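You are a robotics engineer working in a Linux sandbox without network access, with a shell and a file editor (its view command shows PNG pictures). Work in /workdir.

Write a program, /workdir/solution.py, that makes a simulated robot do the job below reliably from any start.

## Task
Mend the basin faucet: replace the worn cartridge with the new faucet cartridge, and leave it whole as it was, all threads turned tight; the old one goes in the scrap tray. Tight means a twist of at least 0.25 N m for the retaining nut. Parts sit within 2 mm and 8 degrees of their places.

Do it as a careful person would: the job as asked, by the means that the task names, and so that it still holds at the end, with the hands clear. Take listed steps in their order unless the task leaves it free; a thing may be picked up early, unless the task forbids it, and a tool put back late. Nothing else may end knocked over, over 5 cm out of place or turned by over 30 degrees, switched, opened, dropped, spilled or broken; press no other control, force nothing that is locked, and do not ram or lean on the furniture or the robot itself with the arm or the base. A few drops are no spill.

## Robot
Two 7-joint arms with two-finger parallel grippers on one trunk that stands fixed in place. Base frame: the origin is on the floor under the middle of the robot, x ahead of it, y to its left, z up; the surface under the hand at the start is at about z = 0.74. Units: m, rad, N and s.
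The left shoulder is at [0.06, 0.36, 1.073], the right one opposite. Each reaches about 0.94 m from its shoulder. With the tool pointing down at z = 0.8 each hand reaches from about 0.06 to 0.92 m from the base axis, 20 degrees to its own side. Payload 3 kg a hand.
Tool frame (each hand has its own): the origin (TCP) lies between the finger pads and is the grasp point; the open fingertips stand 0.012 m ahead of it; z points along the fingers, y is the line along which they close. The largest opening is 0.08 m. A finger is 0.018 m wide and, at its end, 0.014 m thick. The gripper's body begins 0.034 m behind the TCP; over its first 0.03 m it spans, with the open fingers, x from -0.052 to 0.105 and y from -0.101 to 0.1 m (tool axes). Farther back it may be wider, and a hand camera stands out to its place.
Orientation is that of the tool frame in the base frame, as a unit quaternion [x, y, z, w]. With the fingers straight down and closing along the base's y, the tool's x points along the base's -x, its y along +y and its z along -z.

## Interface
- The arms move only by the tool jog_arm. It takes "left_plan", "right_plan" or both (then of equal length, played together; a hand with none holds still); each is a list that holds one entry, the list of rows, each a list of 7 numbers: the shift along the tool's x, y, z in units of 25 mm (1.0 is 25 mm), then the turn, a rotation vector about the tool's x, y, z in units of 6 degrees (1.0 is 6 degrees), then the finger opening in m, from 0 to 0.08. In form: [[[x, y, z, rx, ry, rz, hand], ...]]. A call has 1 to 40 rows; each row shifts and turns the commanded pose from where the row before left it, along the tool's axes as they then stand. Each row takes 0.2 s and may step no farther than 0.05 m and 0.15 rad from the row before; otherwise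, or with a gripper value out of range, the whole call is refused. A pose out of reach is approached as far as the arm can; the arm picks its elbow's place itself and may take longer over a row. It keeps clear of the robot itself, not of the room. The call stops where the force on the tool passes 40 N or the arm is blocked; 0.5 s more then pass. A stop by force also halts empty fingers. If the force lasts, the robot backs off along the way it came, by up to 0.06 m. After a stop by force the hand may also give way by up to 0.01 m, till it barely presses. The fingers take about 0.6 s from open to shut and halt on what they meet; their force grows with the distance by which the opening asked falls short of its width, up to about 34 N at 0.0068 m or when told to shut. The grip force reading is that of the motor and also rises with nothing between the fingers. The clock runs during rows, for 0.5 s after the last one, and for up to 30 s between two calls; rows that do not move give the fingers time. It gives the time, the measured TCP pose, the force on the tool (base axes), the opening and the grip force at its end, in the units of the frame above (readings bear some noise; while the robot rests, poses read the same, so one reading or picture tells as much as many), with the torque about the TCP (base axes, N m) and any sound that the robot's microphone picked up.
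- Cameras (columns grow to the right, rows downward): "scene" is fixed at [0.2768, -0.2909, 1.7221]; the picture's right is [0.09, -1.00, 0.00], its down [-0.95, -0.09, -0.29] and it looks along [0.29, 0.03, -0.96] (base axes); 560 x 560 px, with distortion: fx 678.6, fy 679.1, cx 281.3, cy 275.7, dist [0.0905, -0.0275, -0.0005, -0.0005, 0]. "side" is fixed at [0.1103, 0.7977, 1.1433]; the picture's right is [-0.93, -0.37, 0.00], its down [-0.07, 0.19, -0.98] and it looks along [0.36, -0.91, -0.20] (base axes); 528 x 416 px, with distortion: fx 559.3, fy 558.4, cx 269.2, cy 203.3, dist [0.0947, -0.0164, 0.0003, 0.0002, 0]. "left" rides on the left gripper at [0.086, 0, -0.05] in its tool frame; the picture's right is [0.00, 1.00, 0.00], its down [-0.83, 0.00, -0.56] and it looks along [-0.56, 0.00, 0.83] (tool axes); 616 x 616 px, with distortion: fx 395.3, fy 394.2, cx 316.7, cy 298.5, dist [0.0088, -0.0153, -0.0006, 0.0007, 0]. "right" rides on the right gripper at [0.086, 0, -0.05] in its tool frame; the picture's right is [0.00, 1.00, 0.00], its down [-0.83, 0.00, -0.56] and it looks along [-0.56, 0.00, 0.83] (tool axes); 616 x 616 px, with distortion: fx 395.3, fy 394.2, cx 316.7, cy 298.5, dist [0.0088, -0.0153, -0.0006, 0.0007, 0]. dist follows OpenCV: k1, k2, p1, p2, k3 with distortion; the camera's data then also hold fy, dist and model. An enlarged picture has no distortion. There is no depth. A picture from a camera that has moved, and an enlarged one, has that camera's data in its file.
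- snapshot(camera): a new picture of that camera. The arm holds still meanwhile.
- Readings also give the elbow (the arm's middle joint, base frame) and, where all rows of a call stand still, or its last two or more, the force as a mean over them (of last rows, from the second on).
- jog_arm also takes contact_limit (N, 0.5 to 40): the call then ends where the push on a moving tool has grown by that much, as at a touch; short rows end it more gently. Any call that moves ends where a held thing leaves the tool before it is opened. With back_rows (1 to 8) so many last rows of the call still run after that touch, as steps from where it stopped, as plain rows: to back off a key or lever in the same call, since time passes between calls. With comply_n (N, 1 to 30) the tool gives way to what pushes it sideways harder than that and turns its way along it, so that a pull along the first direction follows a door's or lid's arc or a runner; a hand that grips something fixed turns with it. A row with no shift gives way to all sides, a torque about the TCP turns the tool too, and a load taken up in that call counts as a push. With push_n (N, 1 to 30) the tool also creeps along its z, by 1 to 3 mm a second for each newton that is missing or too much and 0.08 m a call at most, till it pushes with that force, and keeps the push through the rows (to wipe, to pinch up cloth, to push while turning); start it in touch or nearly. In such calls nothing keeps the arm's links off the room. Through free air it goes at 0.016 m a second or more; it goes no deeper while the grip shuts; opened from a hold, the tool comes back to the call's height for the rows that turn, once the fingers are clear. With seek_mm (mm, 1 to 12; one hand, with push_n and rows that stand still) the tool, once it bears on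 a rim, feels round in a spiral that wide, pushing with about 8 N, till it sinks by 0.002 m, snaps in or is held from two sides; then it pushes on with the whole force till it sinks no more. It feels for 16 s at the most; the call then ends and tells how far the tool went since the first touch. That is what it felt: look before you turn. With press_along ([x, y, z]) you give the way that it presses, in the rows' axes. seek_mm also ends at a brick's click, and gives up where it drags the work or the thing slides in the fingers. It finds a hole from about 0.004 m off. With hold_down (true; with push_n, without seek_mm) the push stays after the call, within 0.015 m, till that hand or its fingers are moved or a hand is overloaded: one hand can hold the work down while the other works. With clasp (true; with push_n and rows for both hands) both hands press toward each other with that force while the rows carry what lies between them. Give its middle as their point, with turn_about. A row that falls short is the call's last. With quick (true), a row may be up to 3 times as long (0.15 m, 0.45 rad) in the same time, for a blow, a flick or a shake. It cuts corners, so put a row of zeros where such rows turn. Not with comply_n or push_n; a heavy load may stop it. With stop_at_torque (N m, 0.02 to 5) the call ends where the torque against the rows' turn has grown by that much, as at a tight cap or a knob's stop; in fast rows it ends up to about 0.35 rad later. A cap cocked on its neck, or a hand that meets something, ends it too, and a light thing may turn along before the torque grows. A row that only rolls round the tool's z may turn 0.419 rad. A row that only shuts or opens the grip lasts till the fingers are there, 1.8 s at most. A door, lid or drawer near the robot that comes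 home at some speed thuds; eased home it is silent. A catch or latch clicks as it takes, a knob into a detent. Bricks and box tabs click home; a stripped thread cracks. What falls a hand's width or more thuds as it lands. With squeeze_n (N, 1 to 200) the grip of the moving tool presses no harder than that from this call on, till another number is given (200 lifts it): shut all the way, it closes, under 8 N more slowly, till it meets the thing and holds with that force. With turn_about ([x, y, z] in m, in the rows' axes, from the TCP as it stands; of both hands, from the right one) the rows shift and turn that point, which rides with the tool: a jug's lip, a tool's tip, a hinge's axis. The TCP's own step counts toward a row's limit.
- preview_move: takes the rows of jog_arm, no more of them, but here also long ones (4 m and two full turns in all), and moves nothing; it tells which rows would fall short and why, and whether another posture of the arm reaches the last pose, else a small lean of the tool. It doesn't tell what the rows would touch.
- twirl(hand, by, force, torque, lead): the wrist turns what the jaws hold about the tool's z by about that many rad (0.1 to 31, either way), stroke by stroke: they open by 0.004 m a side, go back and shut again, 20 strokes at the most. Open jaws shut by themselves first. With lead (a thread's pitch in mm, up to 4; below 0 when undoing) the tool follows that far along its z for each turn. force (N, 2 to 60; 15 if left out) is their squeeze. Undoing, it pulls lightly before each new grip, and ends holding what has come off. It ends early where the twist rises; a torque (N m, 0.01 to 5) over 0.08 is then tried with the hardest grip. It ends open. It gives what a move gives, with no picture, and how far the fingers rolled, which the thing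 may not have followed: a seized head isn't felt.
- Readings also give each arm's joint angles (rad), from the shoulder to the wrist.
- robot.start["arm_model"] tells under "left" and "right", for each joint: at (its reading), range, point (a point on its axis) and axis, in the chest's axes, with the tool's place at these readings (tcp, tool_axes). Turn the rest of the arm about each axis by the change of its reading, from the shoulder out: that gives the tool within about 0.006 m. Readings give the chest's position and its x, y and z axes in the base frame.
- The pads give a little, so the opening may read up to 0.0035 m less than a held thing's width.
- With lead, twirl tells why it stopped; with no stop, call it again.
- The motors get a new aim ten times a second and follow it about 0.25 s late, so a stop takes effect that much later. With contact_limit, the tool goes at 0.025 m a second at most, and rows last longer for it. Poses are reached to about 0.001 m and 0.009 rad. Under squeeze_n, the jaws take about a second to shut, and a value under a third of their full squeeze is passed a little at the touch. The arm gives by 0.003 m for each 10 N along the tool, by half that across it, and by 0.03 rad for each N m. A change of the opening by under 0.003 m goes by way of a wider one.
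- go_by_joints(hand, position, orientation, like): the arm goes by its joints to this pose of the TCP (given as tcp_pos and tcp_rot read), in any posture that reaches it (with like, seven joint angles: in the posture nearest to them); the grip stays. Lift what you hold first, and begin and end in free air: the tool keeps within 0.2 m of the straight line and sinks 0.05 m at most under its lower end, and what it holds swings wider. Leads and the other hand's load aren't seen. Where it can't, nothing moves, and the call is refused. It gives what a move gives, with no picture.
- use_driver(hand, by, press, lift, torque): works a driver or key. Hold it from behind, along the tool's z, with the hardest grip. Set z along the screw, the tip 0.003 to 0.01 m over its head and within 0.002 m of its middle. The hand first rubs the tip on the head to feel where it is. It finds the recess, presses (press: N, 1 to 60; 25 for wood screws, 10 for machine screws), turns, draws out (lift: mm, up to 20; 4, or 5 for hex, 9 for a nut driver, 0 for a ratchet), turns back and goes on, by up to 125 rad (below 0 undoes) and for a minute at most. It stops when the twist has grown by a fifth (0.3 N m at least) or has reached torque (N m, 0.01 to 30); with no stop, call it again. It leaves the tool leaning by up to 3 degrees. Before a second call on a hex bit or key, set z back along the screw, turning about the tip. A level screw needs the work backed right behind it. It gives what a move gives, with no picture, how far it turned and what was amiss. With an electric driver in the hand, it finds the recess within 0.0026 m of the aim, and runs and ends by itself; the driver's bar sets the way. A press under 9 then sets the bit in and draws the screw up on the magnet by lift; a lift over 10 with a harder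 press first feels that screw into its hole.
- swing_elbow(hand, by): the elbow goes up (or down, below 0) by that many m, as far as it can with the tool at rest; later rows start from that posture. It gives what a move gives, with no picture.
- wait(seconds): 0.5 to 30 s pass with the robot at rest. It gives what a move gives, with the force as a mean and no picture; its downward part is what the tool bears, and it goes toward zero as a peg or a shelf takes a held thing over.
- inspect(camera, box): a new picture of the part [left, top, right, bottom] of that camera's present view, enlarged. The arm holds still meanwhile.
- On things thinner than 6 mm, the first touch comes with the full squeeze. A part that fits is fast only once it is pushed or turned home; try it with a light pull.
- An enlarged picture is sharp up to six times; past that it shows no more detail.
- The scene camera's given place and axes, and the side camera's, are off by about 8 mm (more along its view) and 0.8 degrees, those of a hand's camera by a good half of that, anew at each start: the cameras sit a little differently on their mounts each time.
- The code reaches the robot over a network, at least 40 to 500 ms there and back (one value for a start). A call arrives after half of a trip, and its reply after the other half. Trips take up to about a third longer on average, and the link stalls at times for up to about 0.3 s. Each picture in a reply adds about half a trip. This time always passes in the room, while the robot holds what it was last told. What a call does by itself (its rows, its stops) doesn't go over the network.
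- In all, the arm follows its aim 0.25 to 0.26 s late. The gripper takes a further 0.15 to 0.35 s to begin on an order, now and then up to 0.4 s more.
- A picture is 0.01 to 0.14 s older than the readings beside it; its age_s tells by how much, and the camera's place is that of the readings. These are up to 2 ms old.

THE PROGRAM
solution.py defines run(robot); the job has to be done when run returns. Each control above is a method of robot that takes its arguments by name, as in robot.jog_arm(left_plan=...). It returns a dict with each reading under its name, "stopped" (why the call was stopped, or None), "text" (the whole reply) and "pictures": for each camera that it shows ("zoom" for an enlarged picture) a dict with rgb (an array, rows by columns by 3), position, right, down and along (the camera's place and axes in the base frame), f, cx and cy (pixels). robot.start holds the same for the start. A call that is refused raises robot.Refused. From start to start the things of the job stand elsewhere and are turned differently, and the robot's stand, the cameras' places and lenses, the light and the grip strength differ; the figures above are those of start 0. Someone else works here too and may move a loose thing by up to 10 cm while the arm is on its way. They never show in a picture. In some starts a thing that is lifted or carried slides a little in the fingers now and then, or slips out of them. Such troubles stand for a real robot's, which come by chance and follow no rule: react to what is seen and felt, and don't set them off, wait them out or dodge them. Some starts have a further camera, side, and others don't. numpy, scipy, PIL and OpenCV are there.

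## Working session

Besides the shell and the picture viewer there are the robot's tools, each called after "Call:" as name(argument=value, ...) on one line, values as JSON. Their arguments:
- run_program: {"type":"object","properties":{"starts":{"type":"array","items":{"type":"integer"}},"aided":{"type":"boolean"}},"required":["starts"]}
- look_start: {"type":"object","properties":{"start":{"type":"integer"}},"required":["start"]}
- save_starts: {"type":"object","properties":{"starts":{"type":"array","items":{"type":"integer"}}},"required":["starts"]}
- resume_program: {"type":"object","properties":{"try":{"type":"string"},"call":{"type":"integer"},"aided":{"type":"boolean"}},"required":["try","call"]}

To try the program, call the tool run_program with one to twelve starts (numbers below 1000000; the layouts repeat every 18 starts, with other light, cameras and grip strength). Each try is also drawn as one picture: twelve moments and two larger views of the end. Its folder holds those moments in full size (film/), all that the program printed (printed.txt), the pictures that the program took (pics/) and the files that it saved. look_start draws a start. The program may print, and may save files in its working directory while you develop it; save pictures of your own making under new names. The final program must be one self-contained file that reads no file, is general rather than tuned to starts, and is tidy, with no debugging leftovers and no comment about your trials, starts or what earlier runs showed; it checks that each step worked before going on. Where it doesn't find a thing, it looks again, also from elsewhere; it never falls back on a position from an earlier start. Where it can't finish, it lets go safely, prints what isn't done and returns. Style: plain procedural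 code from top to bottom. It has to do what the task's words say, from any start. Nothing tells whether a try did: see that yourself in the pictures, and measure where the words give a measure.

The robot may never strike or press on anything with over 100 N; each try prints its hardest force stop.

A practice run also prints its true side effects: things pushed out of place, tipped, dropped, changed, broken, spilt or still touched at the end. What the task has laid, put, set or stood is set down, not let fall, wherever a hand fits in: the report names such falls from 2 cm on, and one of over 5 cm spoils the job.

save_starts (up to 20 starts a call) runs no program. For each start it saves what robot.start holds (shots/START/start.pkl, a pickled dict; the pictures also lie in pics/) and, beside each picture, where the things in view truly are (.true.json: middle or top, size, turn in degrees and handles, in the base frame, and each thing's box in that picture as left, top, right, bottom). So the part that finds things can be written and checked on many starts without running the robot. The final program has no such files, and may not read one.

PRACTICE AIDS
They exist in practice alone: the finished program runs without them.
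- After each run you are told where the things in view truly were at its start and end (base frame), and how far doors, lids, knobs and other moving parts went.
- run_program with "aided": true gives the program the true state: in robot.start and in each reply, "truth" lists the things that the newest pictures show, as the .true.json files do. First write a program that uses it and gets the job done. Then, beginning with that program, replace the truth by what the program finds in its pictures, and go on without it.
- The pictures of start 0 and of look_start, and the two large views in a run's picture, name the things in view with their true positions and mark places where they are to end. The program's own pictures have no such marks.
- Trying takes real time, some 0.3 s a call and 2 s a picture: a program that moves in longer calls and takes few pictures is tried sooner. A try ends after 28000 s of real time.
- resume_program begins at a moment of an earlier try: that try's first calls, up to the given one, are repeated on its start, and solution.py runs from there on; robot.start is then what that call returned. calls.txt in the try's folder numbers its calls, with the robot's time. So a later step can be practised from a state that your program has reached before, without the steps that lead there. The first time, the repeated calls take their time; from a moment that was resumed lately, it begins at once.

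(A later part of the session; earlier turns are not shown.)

```bash
cd /workdir; cat dev/p/f_find.py
```

```text
# ---------------------------------------------------------------- fitting a shape to a picture

def depth_inside(view, solids, pixels):
    """By how many pixels each pixel lies inside the outline of the solids."""
    depth = np.full(len(pixels), -1e4)
    for solid in solids:
        corners = project(view, solid)
        corners = corners[cv2.convexHull(np.float32(corners), returnPoints=False)[:, 0]]
        normals = (np.roll(corners, -1, axis=0) - corners)[:, ::-1] * [-1, 1]
        normals /= np.linalg.norm(normals, axis=1, keepdims=True) + 1e-9
        depth = np.maximum(depth, (pixels @ normals.T - (corners * normals).sum(1)).min(1))
    return depth


def outline_depth(view, item, pose, pixels):
    return np.minimum(depth_inside(view, placed(item.coloured, *pose), pixels),
                      -depth_inside(view, placed(item.pale, *pose), pixels))


def pixels_round(view, item, pose, margin, stride):
    corners = project(view, np.vstack(placed(item.solids, *pose)))
    low, high = np.clip([corners.min(0) - margin, corners.max(0) + margin], -300, 900)
    return lattice(np.arange(low[0], high[0] + 1, stride), np.arange(low[1], high[1] + 1, stride), [0])[:, :2]


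def visible(view, pixels):
    columns, rows = np.clip(pixels, 0, np.array(view.hidden.shape[::-1]) - 1).astype(int).T
    return in_picture(view, pixels) & (view.hidden[rows, columns] == 0)


def edge_points(view, image, item, pose, reach):
    """The sharpest edges of the image within reach of the thing's outline. A mask counts where it falls outward."""
    stride = max(1.0, item.radius * scale_at(view, pose[0]) / 30)
    pixels = pixels_round(view, item, pose, stride, stride)
    depth = outline_depth(view, item, pose, pixels)
    pixels, depth = pixels[np.abs(depth) < stride / 2], depth[np.abs(depth) < stride / 2]
    if len(pixels) == 0:
        return pixels
    inward = np.stack([outline_depth(view, item, pose, pixels + nudge) - depth for nudge in 0.1 * np.eye(2)], 1) / 0.1
    steps = np.linspace(-1, 1, 49) * max(reach * scale_at(view, pose[0]), 2.5)
    lines = pixels[:, None] + (steps - depth[:, None])[..., None] * inward[:, None]
    values = sample(image, lines)
    rise = values[:, 6:] - values[:, :-6]
    rise = np.linalg.norm(rise, axis=2) if image.ndim == 3 else cv2.blur(rise, (5, 1))
    best = rise.argmax(1)
    points = lines[np.arange(len(lines)), best + 3]
    sharp = rise.max(1) > 0.2 * np.percentile(rise.max(1), 80)
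    return points[(best > 0) & (best < rise.shape[1] - 1) & sharp & visible(view, points)]


def moved(item, pose, frame, doubt, x):
    """The pose shifted along the frame's axes and turned about them, by x times each doubt that is not zero."""
    change = np.array(doubt, float)
    change[change > 0] *= x
    pivot, turn = pose[0] + pose[1][:, 2] * max(item.hold, item.middle), turned(frame @ change[3:])
    return pivot + frame @ change[:3] + turn @ (pose[0] - pivot), turn @ pose[1]


def fit_pose(view, mask, item, pose, frame, doubt, reach):
    """Moves the pose till the thing's outline lies on the edges of the mask, then on those of the picture."""
    def misfit(x, points, allowance):
        errors = outline_depth(view, item, moved(item, pose, frame, doubt, x), points) / scale_at(view, pose[0])
        return np.r_[errors / (1 + (errors / allowance) ** 2) ** 0.25 / 0.0002 * np.sqrt(30 / len(points)), x]

    x = np.zeros(np.count_nonzero(doubt))
    picture = cv2.GaussianBlur(np.float32(view.rgb), (0, 0), 0.7)
    for image, span in ((mask, reach), (mask, reach / 2), (mask, 0.003), (picture, 0.001), (picture, 0.0007)):
        points = edge_points(view, image, item, moved(item, pose, frame, doubt, x), span)
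        if len(points) > 20:
            x = least_squares(misfit, x, args=(points, span / 4), method="lm", max_nfev=60, xtol=1e-3, ftol=1e-3).x
    return moved(item, pose, frame, doubt, x)


def fit_lever(lever, sights, pose, frame, doubt):
    """The lever's pose that gives its dots the marks seen in these views."""
    def misfit(x):
        dots, errors = placed(lever.dots, *moved(lever, pose, frame, doubt, x)), [x]
        for view, marks in sights:
            rims = [project(view, dot) for dot in dots]
            expected = dot_marks(*[(rim.mean(0), np.cov(rim.T, bias=True) / 2) for rim in rims])
            errors.append((expected - marks) / scale_at(view, pose[0]) / DOT_NOISE)
        return np.concatenate(errors)

    fits = [least_squares(misfit, [0, 0, 0, 0, pitch, 0], method="lm") for pitch in (-2, -1, 0, 1, 2)]
    return moved(lever, pose, frame, doubt, min(fits, key=lambda fit: fit.cost).x)


def agreement(view, mask, item, pose, fineness=20):
    """How well the thing in this pose explains the mask, from 0 to 1. It is low too if little of it is in sight."""
    scale = scale_at(view, pose[0])
    pixels = pixels_round(view, item, pose, 0.008 * scale, max(1, item.radius * scale / fineness))
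    depth, shown = outline_depth(view, item, pose, pixels), visible(view, pixels)
    inside, seen = (depth > 0) & shown, (sample(mask, pixels) > 0.5) & shown & (depth > -0.008 * scale)
    return (inside & seen).sum() / max((inside | seen).sum(), 0.4 * (depth > 0).sum(), 1)


def best_pose(view, mask, item, poses, fineness=20):
    return max(poses, key=lambda pose: agreement(view, mask, item, pose, fineness))


# ---------------------------------------------------------------- finding things

def screened(job, view, item):
    """The view, knowing what else may hide a thing on the table."""
    solids = [solid for other in (job.faucet, job.tray, *job.parts) if other is not item and other.position is not None
              for solid in placed(other.solids, *(held_pose(job) if other is job.held else (other.position, other.axes)))]
    result = SimpleNamespace(**vars(view))
    result.hidden = view.hidden | shadow(view, [solid for solid in solids if solid[:, 2].max() > job.table + 0.033])
    return result


def held_pose(job):
    position, axes = tool_pose(job)
    return position + axes @ job.in_hand[0], axes @ job.in_hand[1]


def in_tray(job, point):
    return job.tray.position is not None and \
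        (np.abs((point - job.tray.position) @ job.tray.axes)[:2] < [0.068, 0.053]).all()


def resting_poses(job, item, centre, lying, yaws):
    """The thing standing or lying with its middle over that point, turned to each yaw."""
    on_plate = (np.abs((centre - job.faucet.position) @ job.faucet.axes)[:2] < PLATE[:2]).all()
    level = job.table + (0 if item is job.tray else PLATE[2] if on_plate else TRAY_FLOOR * in_tray(job, centre))
    centre = np.r_[centre[:2], level + (item.radius if lying else item.middle)]
    all_axes = [turned(UP * yaw) @ turned([0, np.pi / 2 * lying, 0]) for yaw in yaws]
    return [(centre - item.middle * axes[:, 2], axes) for axes in all_axes]


def middle_of(item, pose=None):
    position, axes = pose or (item.position, item.axes)
    return position + item.middle * axes[:, 2]


def other_end_up(item, pose):
    axes = pose[1] * [1, -1, -1]
    return middle_of(item, pose) - item.middle * axes[:, 2], axes


def bore_edge(view, nut):
    """How strongly an edge runs round in the nut's nearer face, or None if too little of that face shows."""
    sight = view.position - middle_of(nut)
    facing = sight @ nut.axes[:, 2] / np.linalg.norm(sight)
    rings = np.array([turned_solid((radius, nut.middle * (1 + np.sign(facing)))) for radius in np.linspace(0.017, 0.0245, 16)])
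    pixels = project(view, nut.position + rings @ nut.axes.T)
    shown = visible(view, pixels[0]) & visible(view, pixels[-1])
    if abs(facing) < 0.35 or shown.mean() < 0.4:
        return None
    values = np.log(sample(cv2.GaussianBlur(np.float32(view.rgb[..., 0]), (0, 0), 1), pixels[:, shown]) + 10)
    return np.median(np.abs(values[3:] - values[:-3]).max(0))


def note_pose(job, view, item, pose):
    """Notes where a thing is. The nut is taken to have the same end up as before, unless the view shows the other."""
    reverse = item is job.nut and pose[1][:, 2] @ item.axes[:, 2] < 0
    item.position, item.axes = other_end_up(item, pose) if reverse else pose
    edge = bore_edge(view, item) if item is job.nut else None
    if edge is not None and (edge > BORE_EDGE) == ((view.position - middle_of(item)) @ item.axes[:, 2] > 0):
        item.position, item.axes = other_end_up(item, (item.position, item.axes))


def spot(job, item, view):
    """Notes where the view shows the thing on the table; tells whether it does."""
    if item is job.lever:
        return spot_dots(job, view)
    view, mask = screened(job, view, item), shade(job, view, item.colour)
    blobs = cv2.morphologyEx(np.uint8(mask > 0.5), cv2.MORPH_OPEN, np.ones((3, 3)))
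    _, _, stats, middles = cv2.connectedComponentsWithStats(blobs)
    best = LIKENESS, None
    for area, pixel in zip(stats[1:, cv2.CC_STAT_AREA], middles[1:]):
        centre = at_height(view, pixel, job.table + item.middle)
        offset = (centre - job.faucet.position) @ job.faucet.axes
        if not 0.25 < area / np.pi / (item.radius * scale_at(view, centre)) ** 2 < 4 \
                or offset[0] < -0.1 or np.linalg.norm(offset) > 0.45:
            continue
        for lying in ((False,) if item is job.tray else (False, True)):
            guess = centre
            for count, fineness, reach in ((12, 12, 0.6 * item.radius), (36, 40, 0.25 * item.radius)):
                poses = resting_poses(job, item, guess, lying, np.arange(count) * 2 * np.pi / count)
                pose = fit_pose(view, mask, item, best_pose(view, mask, item, poses, fineness), np.eye(3),
                                [0.03, 0.03, 0, 0, 0, 0.3], reach)
                guess = middle_of(item, pose)
            score = agreement(view, mask, item, pose) - 0.05 * lying
            if score > best[0] and stands_free(job, view, item, pose):
                best = score, pose
            if score > 0.88:
                break
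    if best[1]:
        note_pose(job, view, item, best[1])
    return bool(best[1])


def stands_free(job, view, item, pose):
    """Whether the table or the tray shows round the thing, as it does not round a printed picture."""
    scale = scale_at(view, pose[0])
    pixels = pixels_round(view, item, pose, 0.025 * scale, 4)
    depth = depth_inside(view, placed(item.solids, *pose), pixels) / scale
    pixels = pixels[(depth < -0.003) & (depth > -0.025) & visible(view, pixels)]
    ground = np.maximum(shade(job, view, "table"), shade(job, view, "red"))
    return len(pixels) > 0 and sample(ground, pixels).mean() > 0.15


def sight_dots(job, near, within):
    """An enlarged view of the lever's dots with their marks, in a list; it is empty if none show near that point."""
    view = look(job)
    scale = scale_at(view, near)
    for marks in dot_pairs(view, scale)[:4]:
        offset = (marks[:2] - project(view, near)) / scale
        if np.linalg.norm(offset) < within:
            point = near + offset @ view.axes[:2]
            close = corrected(enlarge(job, job.hand, view, point, 0.02), job.mount)
            for close_marks in dot_pairs(close, scale_at(close, point))[:1]:
                return [(close, close_marks)]
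    return []


def lever_from_dots(view, marks, level):
    """The pose of an upright lever whose dots show so at that level."""
    red, blue = at_height(view, dot_pixels(marks), level)
    return (red + blue) / 2 - HUB_HEIGHT * UP, turned(UP * (yaw_of(red - blue) + np.pi / 2))


def top_of(pose):
    return pose[0] + HUB_HEIGHT * pose[1][:, 2]


def measure_lever(job):
    """Looks at the lever from above and at a slant, and notes how it stands or leans; tells whether it is there."""
    lever, sights = job.lever, []
    top = top_of((lever.position, lever.axes))
    overlook(job, top, top[2] - job.table + 0.15)
    sights += sight_dots(job, top, 0.045)
    if not sights:
        return False
    pose = lever_from_dots(*sights[0], top[2])
    yaw = job.neutral + np.clip(wrap(back_yaw(pose[1]) - job.neutral), -WRIST_RANGE, WRIST_RANGE)
    travel(job, top_of(pose) + 0.04 * UP, downward(yaw))
    sights += sight_dots(job, top_of(pose), 0.04)
    lever.position, lever.axes = fit_lever(lever, sights, pose, pose[1], [0.03, 0.03, 0.03, 0.2, 0.5, 0.5])
    if tilt_of(lever.axes) < 0.07:
        lever.position, lever.axes = lever_from_dots(*sights[-1], top_of((lever.position, lever.axes))[2])
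    return True


def spot_dots(job, view):
    level = job.table + HUB_HEIGHT
    for marks in dot_pairs(view, scale_at(view, at_height(view, view.centre, level))):
        pose = lever_from_dots(view, marks, level)
        offset = (pose[0] - job.faucet.position) @ job.faucet.axes
        if offset[0] > -0.07 and np.linalg.norm(offset) < 0.45:
            job.lever.position, job.lever.axes = pose
            return True
    return False


def overlook(job, point, height):
    """Brings the camera straight over the point."""
    heights, points = height_map(job, 0.012), hand_points(0.08)
    now = yaw_of(-job.aim_axes[:, 0])
    options = []
    for yaw in wrist_yaws(job, np.radians(20)):
        axes = downward(yaw, -0.35)
        position = np.r_[point[:2], job.table + height] - axes @ CAMERA_PLACE
        cost = 0.01 * abs(wrap(yaw - now)) + 0.015 * (yaw - job.neutral) ** 2
        options.append((cost - min(clearance(job, heights, points, position, axes), 0.06), position, axes))
    job.opening = 0.08
    travel(job, *min(options, key=lambda option: option[0])[1:])


def find(job, item):
    """Looks for a thing on the table, first where it was and then from other places, and measures it from above."""
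    front = job.faucet.position - 0.12 * heading(job.yaw)
    points = [front + offset for offset in (0, -0.2 * job.outward, 0.1 * job.outward,
                                            0.13 * heading(job.yaw) - 0.2 * job.outward, 0.15 * heading(job.yaw))]
    if item.position is not None:
        points.insert(0, middle_of(item))
    for index, point in enumerate(points):
        overlook(job, point, 0.33 if index else 0.26)
        for _ in range(3):
            if not spot(job, item, look(job)):
                break
            if np.linalg.norm((middle_of(item) - point)[:2]) < 0.012:
                if measure_lever(job) if item is job.lever \
                        else spot(job, item, look(job, middle_of(item), 2.5 * item.radius)):
                    return
                break
            point = middle_of(item)
            overlook(job, point, 0.26)
    raise GiveUp("the " + item.name + " was not found")


def check_place(job, item):
    """Measures a thing again from near by, if enough of it is in sight; tells whether it may still be there."""
    pose = item.position, item.axes
    if item is job.lever:
        sights = sight_dots(job, top_of(pose), 0.01)
        if sights:
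            item.position, item.axes = fit_lever(item, sights, pose, np.eye(3), [0.005, 0.005, 1e-4, 1e-3, 1e-3, 0.1])
        return bool(sights)
    view = look(job) if over_faucet(job, item) else screened(job, look(job), item)
    pixels = pixels_round(view, item, pose, 0, 3)
    if visible(view, pixels[outline_depth(view, item, pose, pixels) > 0]).mean() < 0.45:
        return True
    mask = shade(job, view, item.colour)
    pose = fit_pose(view, mask, item, pose, np.eye(3), [0.005, 0.005, 0, 0, 0, 0], 0.005)
    there = agreement(view, mask, item, pose) > LIKENESS
    if there:
        note_pose(job, view, item, pose)
    return there


def over_faucet(job, part):
    return np.linalg.norm((part.position - job.faucet.position)[:2]) < 0.06 and part.position[2] > job.table + 0.05


def on_axis(job, part):
    return over_faucet(job, part) and np.linalg.norm((part.position - job.faucet.position)[:2]) < 0.008 \
        and tilt_of(part.axes) < 0.12


def find_on_faucet(job, part):
    """Looks whether the part is on the faucet, and notes how it sits."""
    seat(job, part)
    if part is job.lever:
        return measure_lever(job) and over_faucet(job, part)
    job.opening = 0.08
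    travel(job, part.position + UP * (part.hold + 0.06), downward(job.yaw))
    view = look(job, middle_of(part), 0.055)
    mask = shade(job, view, part.colour)
    poses = [(part.position + UP * rise, part.axes) for rise in np.arange(0, 0.031, 0.003)]
    pose = fit_pose(view, mask, part, best_pose(view, mask, part, poses), np.eye(3), [0.0005, 0.0005, 0.01, 0, 0, 0], 0.004)
    part.position, part.axes = pose
    return agreement(view, mask, part, pose) > LIKENESS


def measure_held(job):
    """Measures how the part sits in the fingers now; tells whether it could."""
    part, (position, axes), pose = job.held, tool_pose(job), held_pose(job)
    if part is job.lever:
        sights = sight_dots(job, top_of(pose), 0.04)
        if not sights:
            return False
        pose = fit_lever(part, sights, pose, axes, [0.001, 0.001, 0.008, 0.01, 0.5, 0.05])
    else:
        view = look(job)
        mask = shade(job, view, part.colour)
        poses = [(pose[0] - UP * slide, pose[1]) for slide in np.arange(-0.012, 0.018, 0.002)]
        pose = fit_pose(view, mask, part, best_pose(view, mask, part, poses), axes,
                        [0.0005, 0.001, 0.01, 0, 0.02, 0], 0.004)
        if agreement(view, mask, part, pose) < 0.75:
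            return False
    job.in_hand = axes.T @ (pose[0] - position), axes.T @ pose[1]
    return True
```

```bash
cd /workdir; cat dev/p/g_handle.py
```

```text
# ---------------------------------------------------------------- taking a part

def wrist_yaws(job, step=np.radians(10)):
    return job.neutral + np.arange(-WRIST_RANGE, WRIST_RANGE + 1e-6, step)


def wrist_turn(job, yaw):
    return abs(wrap(yaw - job.neutral))


def tilt_of(axes):
    return np.arccos(np.clip(axes[2, 2], -1, 1))


def back_yaw(axes):
    """The way that a hand's camera looks, or the way from a part's front to its back."""
    return yaw_of(np.cross(UP, axes[:, 1] * np.sign(axes[2, 2] + 1e-9)))


def stroke_start(job, sense):
    """The hand's yaw at the start of a stroke on the nut; sense is 1 to do it up and -1 to undo it."""
    room = WRIST_RANGE - STROKE / 2
    return job.neutral + np.clip(wrap(job.yaw - job.neutral), -room, room) + sense * STROKE / 2


def fitting_axes(job, part, axes_in_hand):
    """How the hand must be turned to put the part on the faucet, or None if it can't be."""
    axes = job.faucet.axes @ axes_in_hand.T
    if part is job.nut:
        axes = turned(UP * (stroke_start(job, 1) - back_yaw(axes))) @ axes
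    upright = tilt_of(-axes) < (0.06 if part is job.nut else 0.15)
    return axes if upright and wrist_turn(job, back_yaw(axes)) < WRIST_RANGE + 0.01 else None


def unrest(part, axes):
    """How badly a part comes to rest if let go so: below 1 it will stand, at 1 it lies flat, above 1 it tumbles."""
    tilt = tilt_of(axes)
    if tilt < 0.7 * np.arctan2(part.radius, part.middle):
        return tilt
    return 1 + abs(tilt - np.pi / 2) + 30 * max(part.middle * axes[2, 2] - (part.points @ axes[2]).min() - part.radius, 0)


def grip_places(job, part):
    """Where the fingers go on a part as it stands or lies, its width there, and the yaws that the hand may have."""
    axis = part.axes[:, 2]
    point = part.position + part.hold * axis
    if np.hypot(*axis[:2]) > (0.6 if part.sides == 4 else 0.17):
        across = yaw_of(axis) + np.array([0, np.pi])
        return (point, part.width, across) if part is job.lever else (middle_of(part), 2 * part.radius, across)
    if part is job.nut:
        point = middle_of(part) + UP * (part.hold - part.middle)
    return point, part.width, back_yaw(part.axes) + np.arange(part.sides) * 2 * np.pi / part.sides


def grip_cost(job, part, yaw, pitch):
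    """Low for a hand that is at ease and can put the part on the faucet, or at least stand it up."""
    axes = downward(yaw, pitch)
    cost = 0.2 * abs(pitch) + 0.01 * wrist_turn(job, yaw) + max(wrist_turn(job, yaw) - WRIST_RANGE, 0)
    cost += 0.4 * sum(np.linalg.norm(turn_between(axes, other)) < 0.35 for other in job.failed_grips)
    if part is job.old:
        return cost
    fitting = fitting_axes(job, part, axes.T @ part.axes)
    cost += 1 if fitting is None else 0.05 * abs(wrap(back_yaw(fitting) - job.yaw)) + tilt_of(-fitting)
    return cost + min(unrest(part, downward(yaw, later) @ axes.T @ part.axes) for later in PITCHES)


def grip_options(job, part):
    """Ways to grip a part, the handiest first. A leaning hand may come in sideways and grip short of the middle."""
    point, width, yaws = grip_places(job, part)
    level, hand = part_points(part, part.position, part.axes)[:, 2].min(), hand_points(width)
    options = []
    for yaw, pitch in product(yaws, PITCHES):
        axes, back = downward(yaw, pitch), -np.sign(pitch) * heading(yaw)
        least_rise = max(level + 0.0015 - point[2] - (hand @ axes[2]).min(), 0)
        most_rise = part.spare + 0.007 * abs(pitch)
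        if least_rise > most_rise or wrist_turn(job, yaw) > WRIST_LIMIT:
            continue
        cost, approaches = grip_cost(job, part, yaw, pitch), [(0, 0 * UP)]
        if abs(pitch) > 0.25:
            approaches += [(short * part.radius, 0.014 * UP + 0.06 * back) for short in (0, 0.3, 0.55)]
        for (short, way), rise, room in product(approaches, (least_rise, most_rise), (FINGER_ROOM, 0.011)):
            options.append(SimpleNamespace(
                cost=cost + 10 * rise + 40 * short + 0.3 * way.any() + 30 * (FINGER_ROOM - room),
                point=point + rise * UP + short * back, axes=axes, width=width, opening=width + room, way=way))
    return sorted(options, key=lambda option: option.cost)


def grip_room(job, part, option, around):
    """How near the hand comes to something on its way to that grip; none if the part can't come out that way."""
    own = part_points(part, part.position, part.axes)
    boxes = hand_boxes(option.width + 0.009, option.opening)
    if gap(UNDER_SPOUT, (own + option.way - job.faucet.position) @ job.faucet.axes) == 0 \
            or gap(boxes, (own - option.point) @ option.axes) == 0:
        return 0
    room = 0.004
    for offset in [share * option.way for share in (0, 0.25, 0.5, 0.75) if option.way.any()] \
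            + [option.way + height * UP for height in np.arange(0, 0.1, 0.008)]:
        room = room and min(room, gap(boxes, (around - option.point - offset) @ option.axes))
    return room


def choose_grip(job, part):
    around, best = surroundings(job, part), (np.inf, None)
    for option in grip_options(job, part):
        if option.cost < best[0]:
            room = grip_room(job, part, option, around)
            cost = option.cost + 400 * (0.004 - room)
            if room > 0.0005 and cost < best[0] and reachable(job, option.point, option.axes):
                best = cost, option
    if not best[1]:
        raise GiveUp("the fingers can't get at the " + part.name)
    return best[1]


def note_held(job, part):
    position, axes = tool_pose(job)
    job.held, job.in_hand = part, (axes.T @ (part.position - position), axes.T @ part.axes)


def grips(job, width):
    return abs(reading(job, "grip_width") - width) < 0.0045


def grip(job, width):
    """Squeezes something that wide with full force, but no farther, so that it can't be shot from the fingers."""
    opening = job.opening
    set_fingers(job, width - SQUEEZE)
    if grips(job, width):
        return True
    set_fingers(job, opening)
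    return False


def come_down(job, point, axes):
    """Lowers the open fingers round a part; tells whether they got there."""
    settle(job, np.r_[point[:2], job.aim[2]], axes)
    if lower_to(job, point[2], force=5, step=0.004):
        there = job.aim[2] < point[2] + 0.002
        shift(job, UP * (0.001 if there else 0.02))
        return there
    return True


def take_loose(job, part):
    chosen = choose_grip(job, part)
    job.opening = chosen.opening
    travel(job, chosen.point + chosen.way + 0.035 * UP, chosen.axes)
    middle, axis = middle_of(part), part.axes[:, 2]
    there = check_place(job, part)
    if part.axes[:, 2] @ axis < 0:
        return False
    job.failed_grips.append(chosen.axes)
    if not (there and come_down(job, chosen.point + chosen.way + middle_of(part) - middle, chosen.axes)):
        return False
    way_out = job.aim, job.aim_axes
    if chosen.way.any():
        shift(job, -chosen.way, step=0.004, contact_limit=5)
    gripped = grip(job, chosen.width)
    if gripped:
        job.failed_grips.clear()
        position, axes = tool_pose(job)
        part.position = part.position - axes[:, 1] * ((middle_of(part) - position) @ axes[:, 1])
        if chosen.width == job.new.width:
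            part.axes = turned(UP * wrap(4 * (back_yaw(axes) - back_yaw(part.axes))) / 4) @ part.axes
        check_place(job, part)
        note_held(job, part)
    if chosen.way.any():
        move(job, way_out, step=0.004, contact_limit=12)
    return gripped


def take_from_faucet(job, part):
    axes = downward(stroke_start(job, -1) if part is job.nut else back_yaw(part.axes))
    point = part.position + part.hold * UP
    job.opening = part.width + FINGER_ROOM
    travel(job, point + 0.03 * UP, axes)
    keep_elbow_in(job, [(point, axes), *[(point, downward(stroke_start(job, 1)))] * (part is job.nut)])
    if not come_down(job, point, axes):
        return False
    if part is job.nut:
        undo_nut(job)
    if not grip(job, part.width):
        return False
    part.position = tool_pose(job)[0] - part.hold * UP
    note_held(job, part)
    return True


def lift(job):
    """Raises the held part straight up till it is clear of what it stood on or in."""
    room = clearance(job, height_map(job, 0), part_points(job.held, *job.in_hand), job.aim, job.aim_axes)
    stopped = shift(job, UP * max(0.014 - room, 0.005), step=0.005)
    if stopped:
        raise GiveUp("the " + job.held.name + " would not lift: " + stopped)


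def carry(job, goal, axes):
    """Takes the held part to just above the goal, higher after each bump; tells whether it could be measured there."""
    for margin in (0.018, 0.035, 0.06, 0.1):
        arrived = travel(job, goal, axes, margin)
        if not arrived:
            shift(job, 0.01 * UP, step=0.003, contact_limit=12)
        measured = measure_held(job)
        if arrived:
            return measured
    raise GiveUp("the " + job.held.name + " kept bumping into something")


def release_opening(job):
    return min(float(reading(job, "grip_width")) + FINGER_ROOM, 0.08)


def release(job):
    part, job.held = job.held, None
    part.position, part.axes = held_pose(job)
    set_fingers(job, release_opening(job))
    shift(job, 0.03 * UP, step=0.01)


# ---------------------------------------------------------------- setting a part down

def parking_places(job, part):
    """Free places for a part and the hand around it, best first, as rows of cost, x, y and the hand's yaw."""
    scrap = footprint(job, placed([drum(0.035, 0, 0.075)], job.tray.position, np.eye(3)))
    heights = np.maximum(height_map(job, 0.012, without=[part]), scrap)
    hold = max(part.hold, FINGERTIP)
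    body = part_points(part, -UP * hold, np.eye(3)) * [1, -1, -1]
    points = np.vstack([hand_points(part.width + FINGER_ROOM), body])
    spots = job.faucet.position + lattice(*[np.arange(-0.32, 0.321, 0.008)] * 2, [0])
    offsets, edge = spots - job.faucet.position, map_value(job, job.edge_distance, spots)
    costs = (np.linalg.norm(offsets, axis=1) + 5 * np.maximum(offsets @ job.outward - 0.1, 0)
             + 2 * np.maximum(0.07 - edge, 0) + 5 * np.maximum(offsets @ heading(job.yaw) + 0.03, 0))
    usable = (map_value(job, heights, spots) == 0) & (edge > 0.038) & (costs < 0.6)
    spots, costs = spots[usable], costs[usable]
    places = []
    for yaw in wrist_yaws(job):
        world = spots[:, None] + UP * hold + points @ downward(yaw).T
        free = (world[..., 2] - job.table - map_value(job, heights, world) > -0.001).all(1)
        free &= (map_value(job, job.edge_distance, world[:, -len(body):]) > 0.005).all(1)
        places += [(cost + 0.015 * (yaw - job.neutral) ** 2, *spot[:2], yaw)
                   for cost, spot in zip(costs[free], spots[free])]
    if not places:
        raise GiveUp("no room was found for the " + part.name)
    return np.array(sorted(places))[:3000]


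def leave_room_for_nut(job, places):
    """The lever's parking places, each weighed with the best place that it leaves for the nut."""
    nuts = parking_places(job, job.nut)
    across = np.c_[-np.sin(nuts[:, 3]), np.cos(nuts[:, 3])]
    nut_and_fingers = nuts[:, None, 1:3] + [[-0.045], [0], [0.045]] * across[:, None]
    for place in places:
        handle = -heading(place[3])[:2]
        offsets = nut_and_fingers - place[1:3]
        gaps = np.linalg.norm(offsets - np.clip(offsets @ handle, 0, 0.08)[..., None] * handle, axis=2)
        place[0] += nuts[(gaps > [0.048, 0.066, 0.048]).all(1), 0].min(initial=1.0)
    return places[np.argsort(places[:, 0])]


def choose_set_down(job, places, level):
    """The hand's pose that stands the held part at one of the places, or lays it where it can be stood up next."""
    part, options = job.held, []
    hand, body = hand_points(release_opening(job)), part_points(part, *job.in_hand)
    points = np.vstack([hand, body])
    for pitch in PITCHES:
        lowest = (points @ downward(0, pitch)[2]).min()
        fall = (body @ downward(0, pitch)[2]).min() - lowest
        rest = abs(pitch) if part is job.old else unrest(part, downward(0, pitch) @ job.in_hand[1])
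        for yaw in wrist_yaws(job) if fall < 0.012 else ():
            axes = downward(yaw, pitch)
            part_axes, middle = axes @ job.in_hand[1], axes @ middle_of(part, job.in_hand)
            next_yaw = yaw_of(-part_axes[:, 2]) if rest >= 1 else None
            turns = np.abs(wrap((yaw if part is job.nut else back_yaw(part_axes)) - places[:, 3]))
            costs = places[:, 0] + rest + 10 * fall + 0.1 * (turns if next_yaw is None else wrist_turn(job, next_yaw))
            options += [(cost, np.r_[place[1:3] - middle[:2], level - lowest], axes, next_yaw)
                        for cost, place in zip(costs, places)]
    heights = height_map(job, 0.007)
    for _, position, axes, next_yaw in sorted(options, key=lambda option: option[0]):
        if clearance(job, heights, points, position, axes) > -0.001 and (
                next_yaw is None or clearance(job, heights, hand, position + 0.01 * UP, downward(next_yaw, PITCHES[-1])) > 0) \
                and reachable(job, position, axes):
            return position, axes
    raise GiveUp("no way was found to set the " + job.held.name + " down")


def set_down(job, position):
    """Lowers the held part till it stands, and lets go of it."""
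    if not lower_to(job, position[2] - 0.015):
        raise GiveUp("the " + job.held.name + " found nothing to stand on")
    if job.held is job.lever and tilt_of(held_pose(job)[1]) > 0.2:
        lower_to(job, job.table, force=14, step=0.002)
    release(job)


def park(job):
    places = parking_places(job, job.held)
    if job.held is job.lever and on_axis(job, job.nut):
        places = leave_room_for_nut(job, places)
    places = places[np.unique(np.int32(np.geomspace(1, len(places), 60))) - 1]
    for _ in range(3):
        before = job.in_hand[1]
        position, axes = choose_set_down(job, places, job.table)
        carry(job, position, axes)
        if np.linalg.norm(turn_between(before, job.in_hand[1])) < 0.1:
            break
    set_down(job, position)


def put_in_tray(job):
    position, axes = choose_set_down(job, np.array([[0, *job.tray.position[:2], job.yaw]]), job.table + TRAY_FLOOR)
    carry(job, position + 0.045 * UP, axes)
    if check_place(job, job.tray):
        set_down(job, position)
    else:
        park(job)
        find(job, job.tray)
```

```bash
cd /workdir; cat dev/p/h_job.py; cat dev/z_dev.py dev/x_drop.py dev/mk.sh dev/lg.sh dev/ed.py
```

```text
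# ---------------------------------------------------------------- the nut's thread

def stroke(job, sense, step, **options):
    """Grips the nut and turns it; gives how far the hand turned and why it stopped."""
    before = tool_pose(job)[1]
    stopped = jog(job, [[0] * 7] * (not job.held) + roll_rows(sense * STROKE, step, 0), **options)
    job.held, job.opening = None, 0
    return abs(turn_between(before, tool_pose(job)[1])[2]), stopped


def swing_back(job, sense, rise):
    """Opens the fingers and takes them round to the start of the next stroke."""
    job.opening, axes = job.nut.width + 0.012, downward(stroke_start(job, sense))
    jog(job, [[0] * 6 + [job.opening]] + roll_rows(turn_between(job.aim_axes, axes)[2], 0.3, job.opening))
    settle(job, job.faucet.position + UP * (NUT_SEAT + job.nut.hold + rise), axes)


def undo_nut(job):
    """Unscrews the nut till it follows a pull. Near the thread's end, where it may stick, it is turned gently."""
    rise = job.nut.position[2] - job.table - NUT_SEAT
    for _ in range(20):
        angle, _ = stroke(job, -1, 0.135, stop_at_torque=0.3) if rise > THREAD_LENGTH - 0.001 else stroke(job, -1, 0.3)
        rise = min(rise + angle / (2 * np.pi) * THREAD_PITCH, max(rise, THREAD_LENGTH))
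        if rise > THREAD_LENGTH - 0.0005 and grips(job, job.nut.width) \
                and not shift(job, 0.007 * UP, step=0.001, contact_limit=15):
            return
        swing_back(job, -1, rise)
    raise GiveUp("the nut would not come off")


def do_up_nut(job):
    """Screws the held nut down till a fresh grip can't turn it farther; tells whether it got so tight."""
    rise, resisted = THREAD_LENGTH, False
    for count in range(20):
        angle, stopped = stroke(job, 1, 0.135, stop_at_torque=TIGHT, **({} if count else {"push_n": 5}))
        rise = max(rise - angle / (2 * np.pi) * THREAD_PITCH, 0)
        tight = resisted and "torque" in (stopped or "") and angle < 0.3
        resisted = "torque" in (stopped or "")
        if tight:
            break
        swing_back(job, 1, rise)
    set_fingers(job, job.nut.width + FINGER_ROOM)
    shift(job, 0.03 * UP, step=0.01)
    job.nut.position = job.faucet.position + UP * (NUT_SEAT + rise)
    return tight


# ---------------------------------------------------------------- putting a part on the faucet

def lower_into_place(job, lenient):
    """Lowers the held part onto its seat. Where it catches, it is raised a little and tried beside."""
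    part = job.held
    seat_point = job.faucet.position + UP * part.seat
    for count, nudge in enumerate(NUDGES):
        if count % 3 == 0:
            axes = fitting_axes(job, part, job.in_hand[1])
            if axes is None:
                return False
            if count:
                lift(job)
            sits_well = carry(job, seat_point - axes @ job.in_hand[0], axes) \
                and job.in_hand[0][2] < part.hold + part.spare + 0.005
            if not sits_well and not lenient:
                return False
        axes = fitting_axes(job, part, job.in_hand[1])
        if axes is None:
            return False
        goal = seat_point + axes @ (np.r_[nudge, 0] - job.in_hand[0] * [1, 0, 1])
        settle(job, np.r_[goal[:2], job.aim[2]], axes)
        lower_to(job, goal[2] - 0.003, force=3.5, step=0.0016)
        if tool_pose(job)[0][2] - goal[2] < part.slack:
            return True
        shift(job, 0.004 * UP, step=0.002)
    return False


def press_lever_home(job):
    """Presses the held lever onto the stem; tells whether it then withstands a light pull."""
    shift(job, -0.008 * UP, step=0.001, contact_limit=14)
    fast = bool(shift(job, 0.005 * UP, step=0.0006, contact_limit=2.5))
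    shift(job, -0.012 * UP, step=0.001, contact_limit=14)
    return fast


def put_on_faucet(job):
    part = job.held
    job.fast = False
    job.fittings += 1
    if not lower_into_place(job, lenient=job.fittings > 2):
        lift(job)
        park(job)
    elif part is job.nut:
        job.fast = do_up_nut(job)
    else:
        job.fast = part is job.new or press_lever_home(job)
        release(job)


# ---------------------------------------------------------------- the job

def locate(job, part):
    """Finds a part that the hand has just let go of or lost."""
    last_seen = np.r_[part.position[:2], job.table], part.axes
    if not (over_faucet(job, part) and find_on_faucet(job, part)):
        part.position, part.axes = last_seen
        find(job, part)


def bring(job, part, put, arrived):
    """Takes a part and puts it somewhere, then looks where it is; again till it has arrived."""
    job.failed_grips, job.fittings, job.fast = [], 0, False
    for _ in range(14):
        try:
            if (take_from_faucet if on_axis(job, part) else take_loose)(job, part):
                lift(job)
                put(job)
        except Slipped:
            job.held = None
            part.position, part.axes = held_pose(job)
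            set_fingers(job, part.width + FINGER_ROOM)
            shift(job, 0.02 * UP, step=0.01)
        locate(job, part)
        if arrived(job, part):
            return
    raise GiveUp("the " + part.name + " could not be brought to its place")


def is_parked(job, part):
    return part.position[2] < job.table + 0.03 and tilt_of(part.axes) < 0.1 and not in_tray(job, part.position)


def is_scrapped(job, part):
    return part.position[2] < job.table + 0.03 and in_tray(job, middle_of(part))


def is_fitted(job, part):
    fitted = job.fast and on_axis(job, part) and abs(part.position[2] - job.table - part.seat) < 0.0016 \
        and (part is not job.lever or abs(wrap(back_yaw(part.axes) - job.yaw)) < 0.12)
    if fitted:
        seat(job, part)
    return fitted


def look_over_the_work(job):
    find_faucet(job)
    views = measure_faucet(job) + survey(job)
    learn_table_colour(job, views[-2:])
    map_table(job, views)
    for item in (job.tray, job.new):
        for view in views[-2:]:
            spot(job, item, view)
    for item in (job.tray, job.new):
        find(job, item)


def mend_faucet(job):
    look_over_the_work(job)
    for part in (job.lever, job.nut):
        bring(job, part, park, is_parked)
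        job.to_do.pop(0)
    find(job, job.tray)
    bring(job, job.old, put_in_tray, is_scrapped)
    job.to_do.pop(0)
    for part in (job.new, job.nut, job.lever):
        find(job, part)
        bring(job, part, put_on_faucet, is_fitted)
        job.to_do.pop(0)


def stand_clear(job):
    """Sets down what the hand may still hold, opens it and takes it away."""
    troubles = GiveUp, Slipped, job.robot.Refused
    with suppress(*troubles):
        if job.held:
            lift(job)
            park(job)
    with suppress(*troubles):
        if job.held:
            lower_to(job, job.table, force=5, step=0.004)
    job.held = None
    with suppress(*troubles):
        set_fingers(job, 0.08)
        draw_back(job, job.hand)


def run(robot):
    job = SimpleNamespace(robot=robot, last=robot.start, mount=np.zeros(6), table=0.74, held=None, to_do=[
        "take the lever off", "take the nut off", "put the worn cartridge in the scrap tray",
        "put the new cartridge in", "screw the nut tight", "press the lever on"])
    make_things(job)
    use_hand(job, "right")
    try:
        mend_faucet(job)
    except (GiveUp, robot.Refused) as why:
        print("Stopped:", why)
        print("Not done:", "; ".join(job.to_do))
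    stand_clear(job)


import pickle as _pickle, re as _re
JOB, _CALLS, _LINES = [], [], []
np.set_printoptions(linewidth=200, suppress=True)


def LOG(*a):
    _LINES.append("%6.1f #%d " % (_Proxy.t, len(_CALLS)) + " ".join(str(x) for x in a))


class _Proxy:
    t = 0

    def __init__(self, robot):
        self._r, self.start, self.Refused = robot, robot.start, robot.Refused

    def __getattr__(self, name):
        def call(**kw):
            r = getattr(self._r, name)(**kw)
            rec = dict(r)
            if rec.get("pictures"):
                rec["pictures"] = {c: {**p, "rgb": cv2.imencode(".png", p["rgb"])[1]} for c, p in r["pictures"].items()}
            job = JOB[0] if JOB else None
            state = None
            if job is not None and rec.get("pictures"):
                state = dict(held=job.held and job.held.name, in_hand=getattr(job, "in_hand", None), hand=getattr(job, "hand", None),
                             last={k: v for k, v in job.last.items() if k != "pictures"},
                             things={t.name: (t.position, t.axes) for t in (job.faucet, job.tray, *job.parts)})
            _CALLS.append((name, kw, rec, state))
            _Proxy.t = r.get("time_s", _Proxy.t)
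            if "right_elbow" in r and r["right_elbow"][1] < -0.405:
                LOG("ELBOW", r["right_elbow"])
            if "passed its limit" in (r.get("stopped") or ""):
                LOG("FORCE", r["stopped"][:80])
            odd = [l for l in r["text"].split("\n") if _re.search("heard|sound|click|thud|crack|short", l, _re.I)]
            if odd:
                LOG("TEXT", odd)
            return r
        return call


def _truth(name):
    name = {"lever": "faucet lever", "nut": "retaining nut", "new cartridge": "faucet cartridge"}.get(name, name)
    for n, kw, r, st in _CALLS[::-1][:3]:
        for t in r.get("truth") or []:
            if t["name"] == name and "centre" in t and r.get("pictures"):
                axes = turned(UP * np.radians(t["yaw"] - (0 if name == "scrap tray" else 90)))
                off = {"faucet lever": [0.031, 0, 0.0157], "retaining nut": [0, 0, 0.012], "scrap tray": [0, 0, 0.0175]}.get(name, [0.0015, 0, 0.033])
                return np.array(t["centre"]) - axes @ off, axes, t["tilt"]


def _where(job, it):
    if it.position is None:
        return ""
    p, a = held_pose(job) if it is job.held else (it.position, it.axes)
    s = "%s at %s y%.0f t%.0f" % (it.name, ((p - job.faucet.position) @ job.faucet.axes * 1000).round(1), np.degrees(wrap(back_yaw(a) - job.yaw)), np.degrees(tilt_of(a)))
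    t = _truth(it.name)
    if t:
        s += " ERR %s y%.1f truetilt %s" % (((p - t[0]) * 1000).round(1), np.degrees(wrap(back_yaw(a) - back_yaw(t[1]))), t[2])
    return s


def _trace(name, show):
    f = globals()[name]

    def g(*a, **k):
        if not JOB:
            JOB.append(a[0])
        try:
            r = f(*a, **k)
        except Exception as e:
            LOG("!!", name, repr(e))
            raise
        s = show(r, *a, **k)
        if s is not None:
            LOG(name, s)
        return r
    globals()[name] = g


_trace("make_things", lambda r, j: None)
_trace("measure_faucet", lambda r, j: "%s %.2f" % (j.top.round(4), np.degrees(j.yaw)))
_trace("find", lambda r, j, it: _where(j, it))
_trace("find_on_faucet", lambda r, j, it: "%s %s" % (r, _where(j, it)))
_trace("check_place", lambda r, j, it: "%s %s" % (r, _where(j, it)))
_trace("measure_held", lambda r, j: "%s %s inhand %s" % (r, _where(j, j.held), (j.in_hand[0] * 1000).round(1)))
_pitch = lambda a: np.degrees(np.arcsin(a[:, 2] @ heading(back_yaw(a))))
_trace("choose_grip", lambda r, j, it: "yaw %.0f pitch %.0f way %d cost %.2f" % (np.degrees(back_yaw(r.axes)), _pitch(r.axes), r.way.any(), r.cost))
_trace("choose_set_down", lambda r, j, *a: "%s yaw %.0f pitch %.0f" % (((r[0] - j.faucet.position) @ j.faucet.axes).round(3), np.degrees(back_yaw(r[1])), _pitch(r[1])))
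_trace("take_loose", lambda r, j, it: None if r else "FAILED")
_trace("take_from_faucet", lambda r, j, it: None if r else "FAILED")
_trace("lower_to", lambda r, j, *a, **k: _where(j, j.held) if j.held and k.get("force") == 3.5 else None)
_trace("lower_into_place", lambda r, j, **k: r)
_trace("press_lever_home", lambda r, j: r)
_trace("stroke", lambda r, j, sense, *a, **k: "%.0f %s" % (np.degrees(r[0]), r[1][30:60]) if r[1] else None)
_trace("do_up_nut", lambda r, j: r)
_trace("bring", lambda r, j, it, *a: "DONE " + it.name)
_trace("travel", lambda r, *a: None if r else "BUMP")
_trace("measure_lever", lambda r, j: None if r else "FAILED")
_trace("lift", lambda r, *a: None)
_run = run


def run(robot):
    try:
        _run(_Proxy(robot))
    except Exception:
        import traceback
        LOG(traceback.format_exc())
        print("CRASH")
    LOG("END")
    open("log.txt", "w").write("\n".join(_LINES) + "\n")
    _pickle.dump((_CALLS, {k: v for k, v in vars(JOB[0]).items() if k not in ("robot", "last")}), open("calls.pkl", "wb"))


# practice only: lets parts go in mid-carry
DROPS = {("lever", 6): 1, ("nut", 5): 1, ("worn cartridge", 4): 1, ("new cartridge", 3): 1, ("nut", 2): 0, ("lever", 1): 0}
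_plain_jog = jog
_rng = []


def jog(job, rows, **options):
    key = job.held and (job.held.name, len(job.to_do))
    if not _rng:
        _rng.append(np.random.default_rng(int(job.robot.start["pictures"]["scene"]["rgb"].sum())))
    if key and DROPS.get(key) and options.get("contact_limit") == 8 and len(rows) > 12:
        DROPS[key] -= 1
        k = int(_rng[0].uniform(0.1, 0.6) * len(rows))
        _plain_jog(job, rows[:k], **options)
        job.robot.jog_arm(**{job.hand + "_plan": [[[0, 0, 0, 0, 0, 0, min(0.08, job.held.width + 0.03)]] * 3]})
        LOG("DROP", key, "from", ((held_pose(job)[0] - job.faucet.position) @ job.faucet.axes * 1000).round())
        for camera in ("scene", job.hand):
            job.robot.snapshot(camera=camera)
            t = _truth(job.held.name)
            if t:
                LOG("LANDED", ((t[0] - job.faucet.position) @ job.faucet.axes * 1000).round(), "yaw %.0f tilt %s" % (np.degrees(back_yaw(t[1]) - job.yaw), t[2]))
                break
        return _plain_jog(job, [[0, 0, 0, 0, 0, 0, job.opening]])
    return _plain_jog(job, rows, **options)
cd /workdir; cat dev/p/[a-y]_*.py "$@" dev/z_dev.py > solution.py; python3 -c "import ast;ast.parse(open('solution.py').read())"; python3 -m pyflakes solution.py 2>/dev/null
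# compact logs
for d in "$@"; do echo "== $d"; grep -vE "check_place True|lower_to|heard: (pop|snap)|measure_held True|measure_faucet|scrap tray|out of reach|press_lever_home True|lower_into_place True|do_up_nut True|the torque grew|ELBOW" $d/log.txt | sed 's/ cartridge//; s/choose_//; s/  */ /g; s/\[ /[/g; s/^ *[0-9.]* //' | cut -c1-130; done
import re
def sub(path, old, new, count=1):
    path='/workdir/dev/p/'+path
    s=open(path).read()
    assert old in s, (path, old[:60])
    open(path,'w').write(s.replace(old,new,count))
def cut(path, name, new=""):
    path='/workdir/dev/p/'+path
    s=open(path).read()
    m=re.search(r'^def %s\(.*?(?=^def |^# ------|\Z)'%name, s, re.S|re.M)
    assert m, name
    new=new.strip("\n")+"\n" if new else ""
    tail = "\n\n" if m.end()<len(s) and new else ""
    out=s[:m.start()]+new+tail+s[m.end():]
    open(path,'w').write(out.rstrip("\n")+"\n")
```

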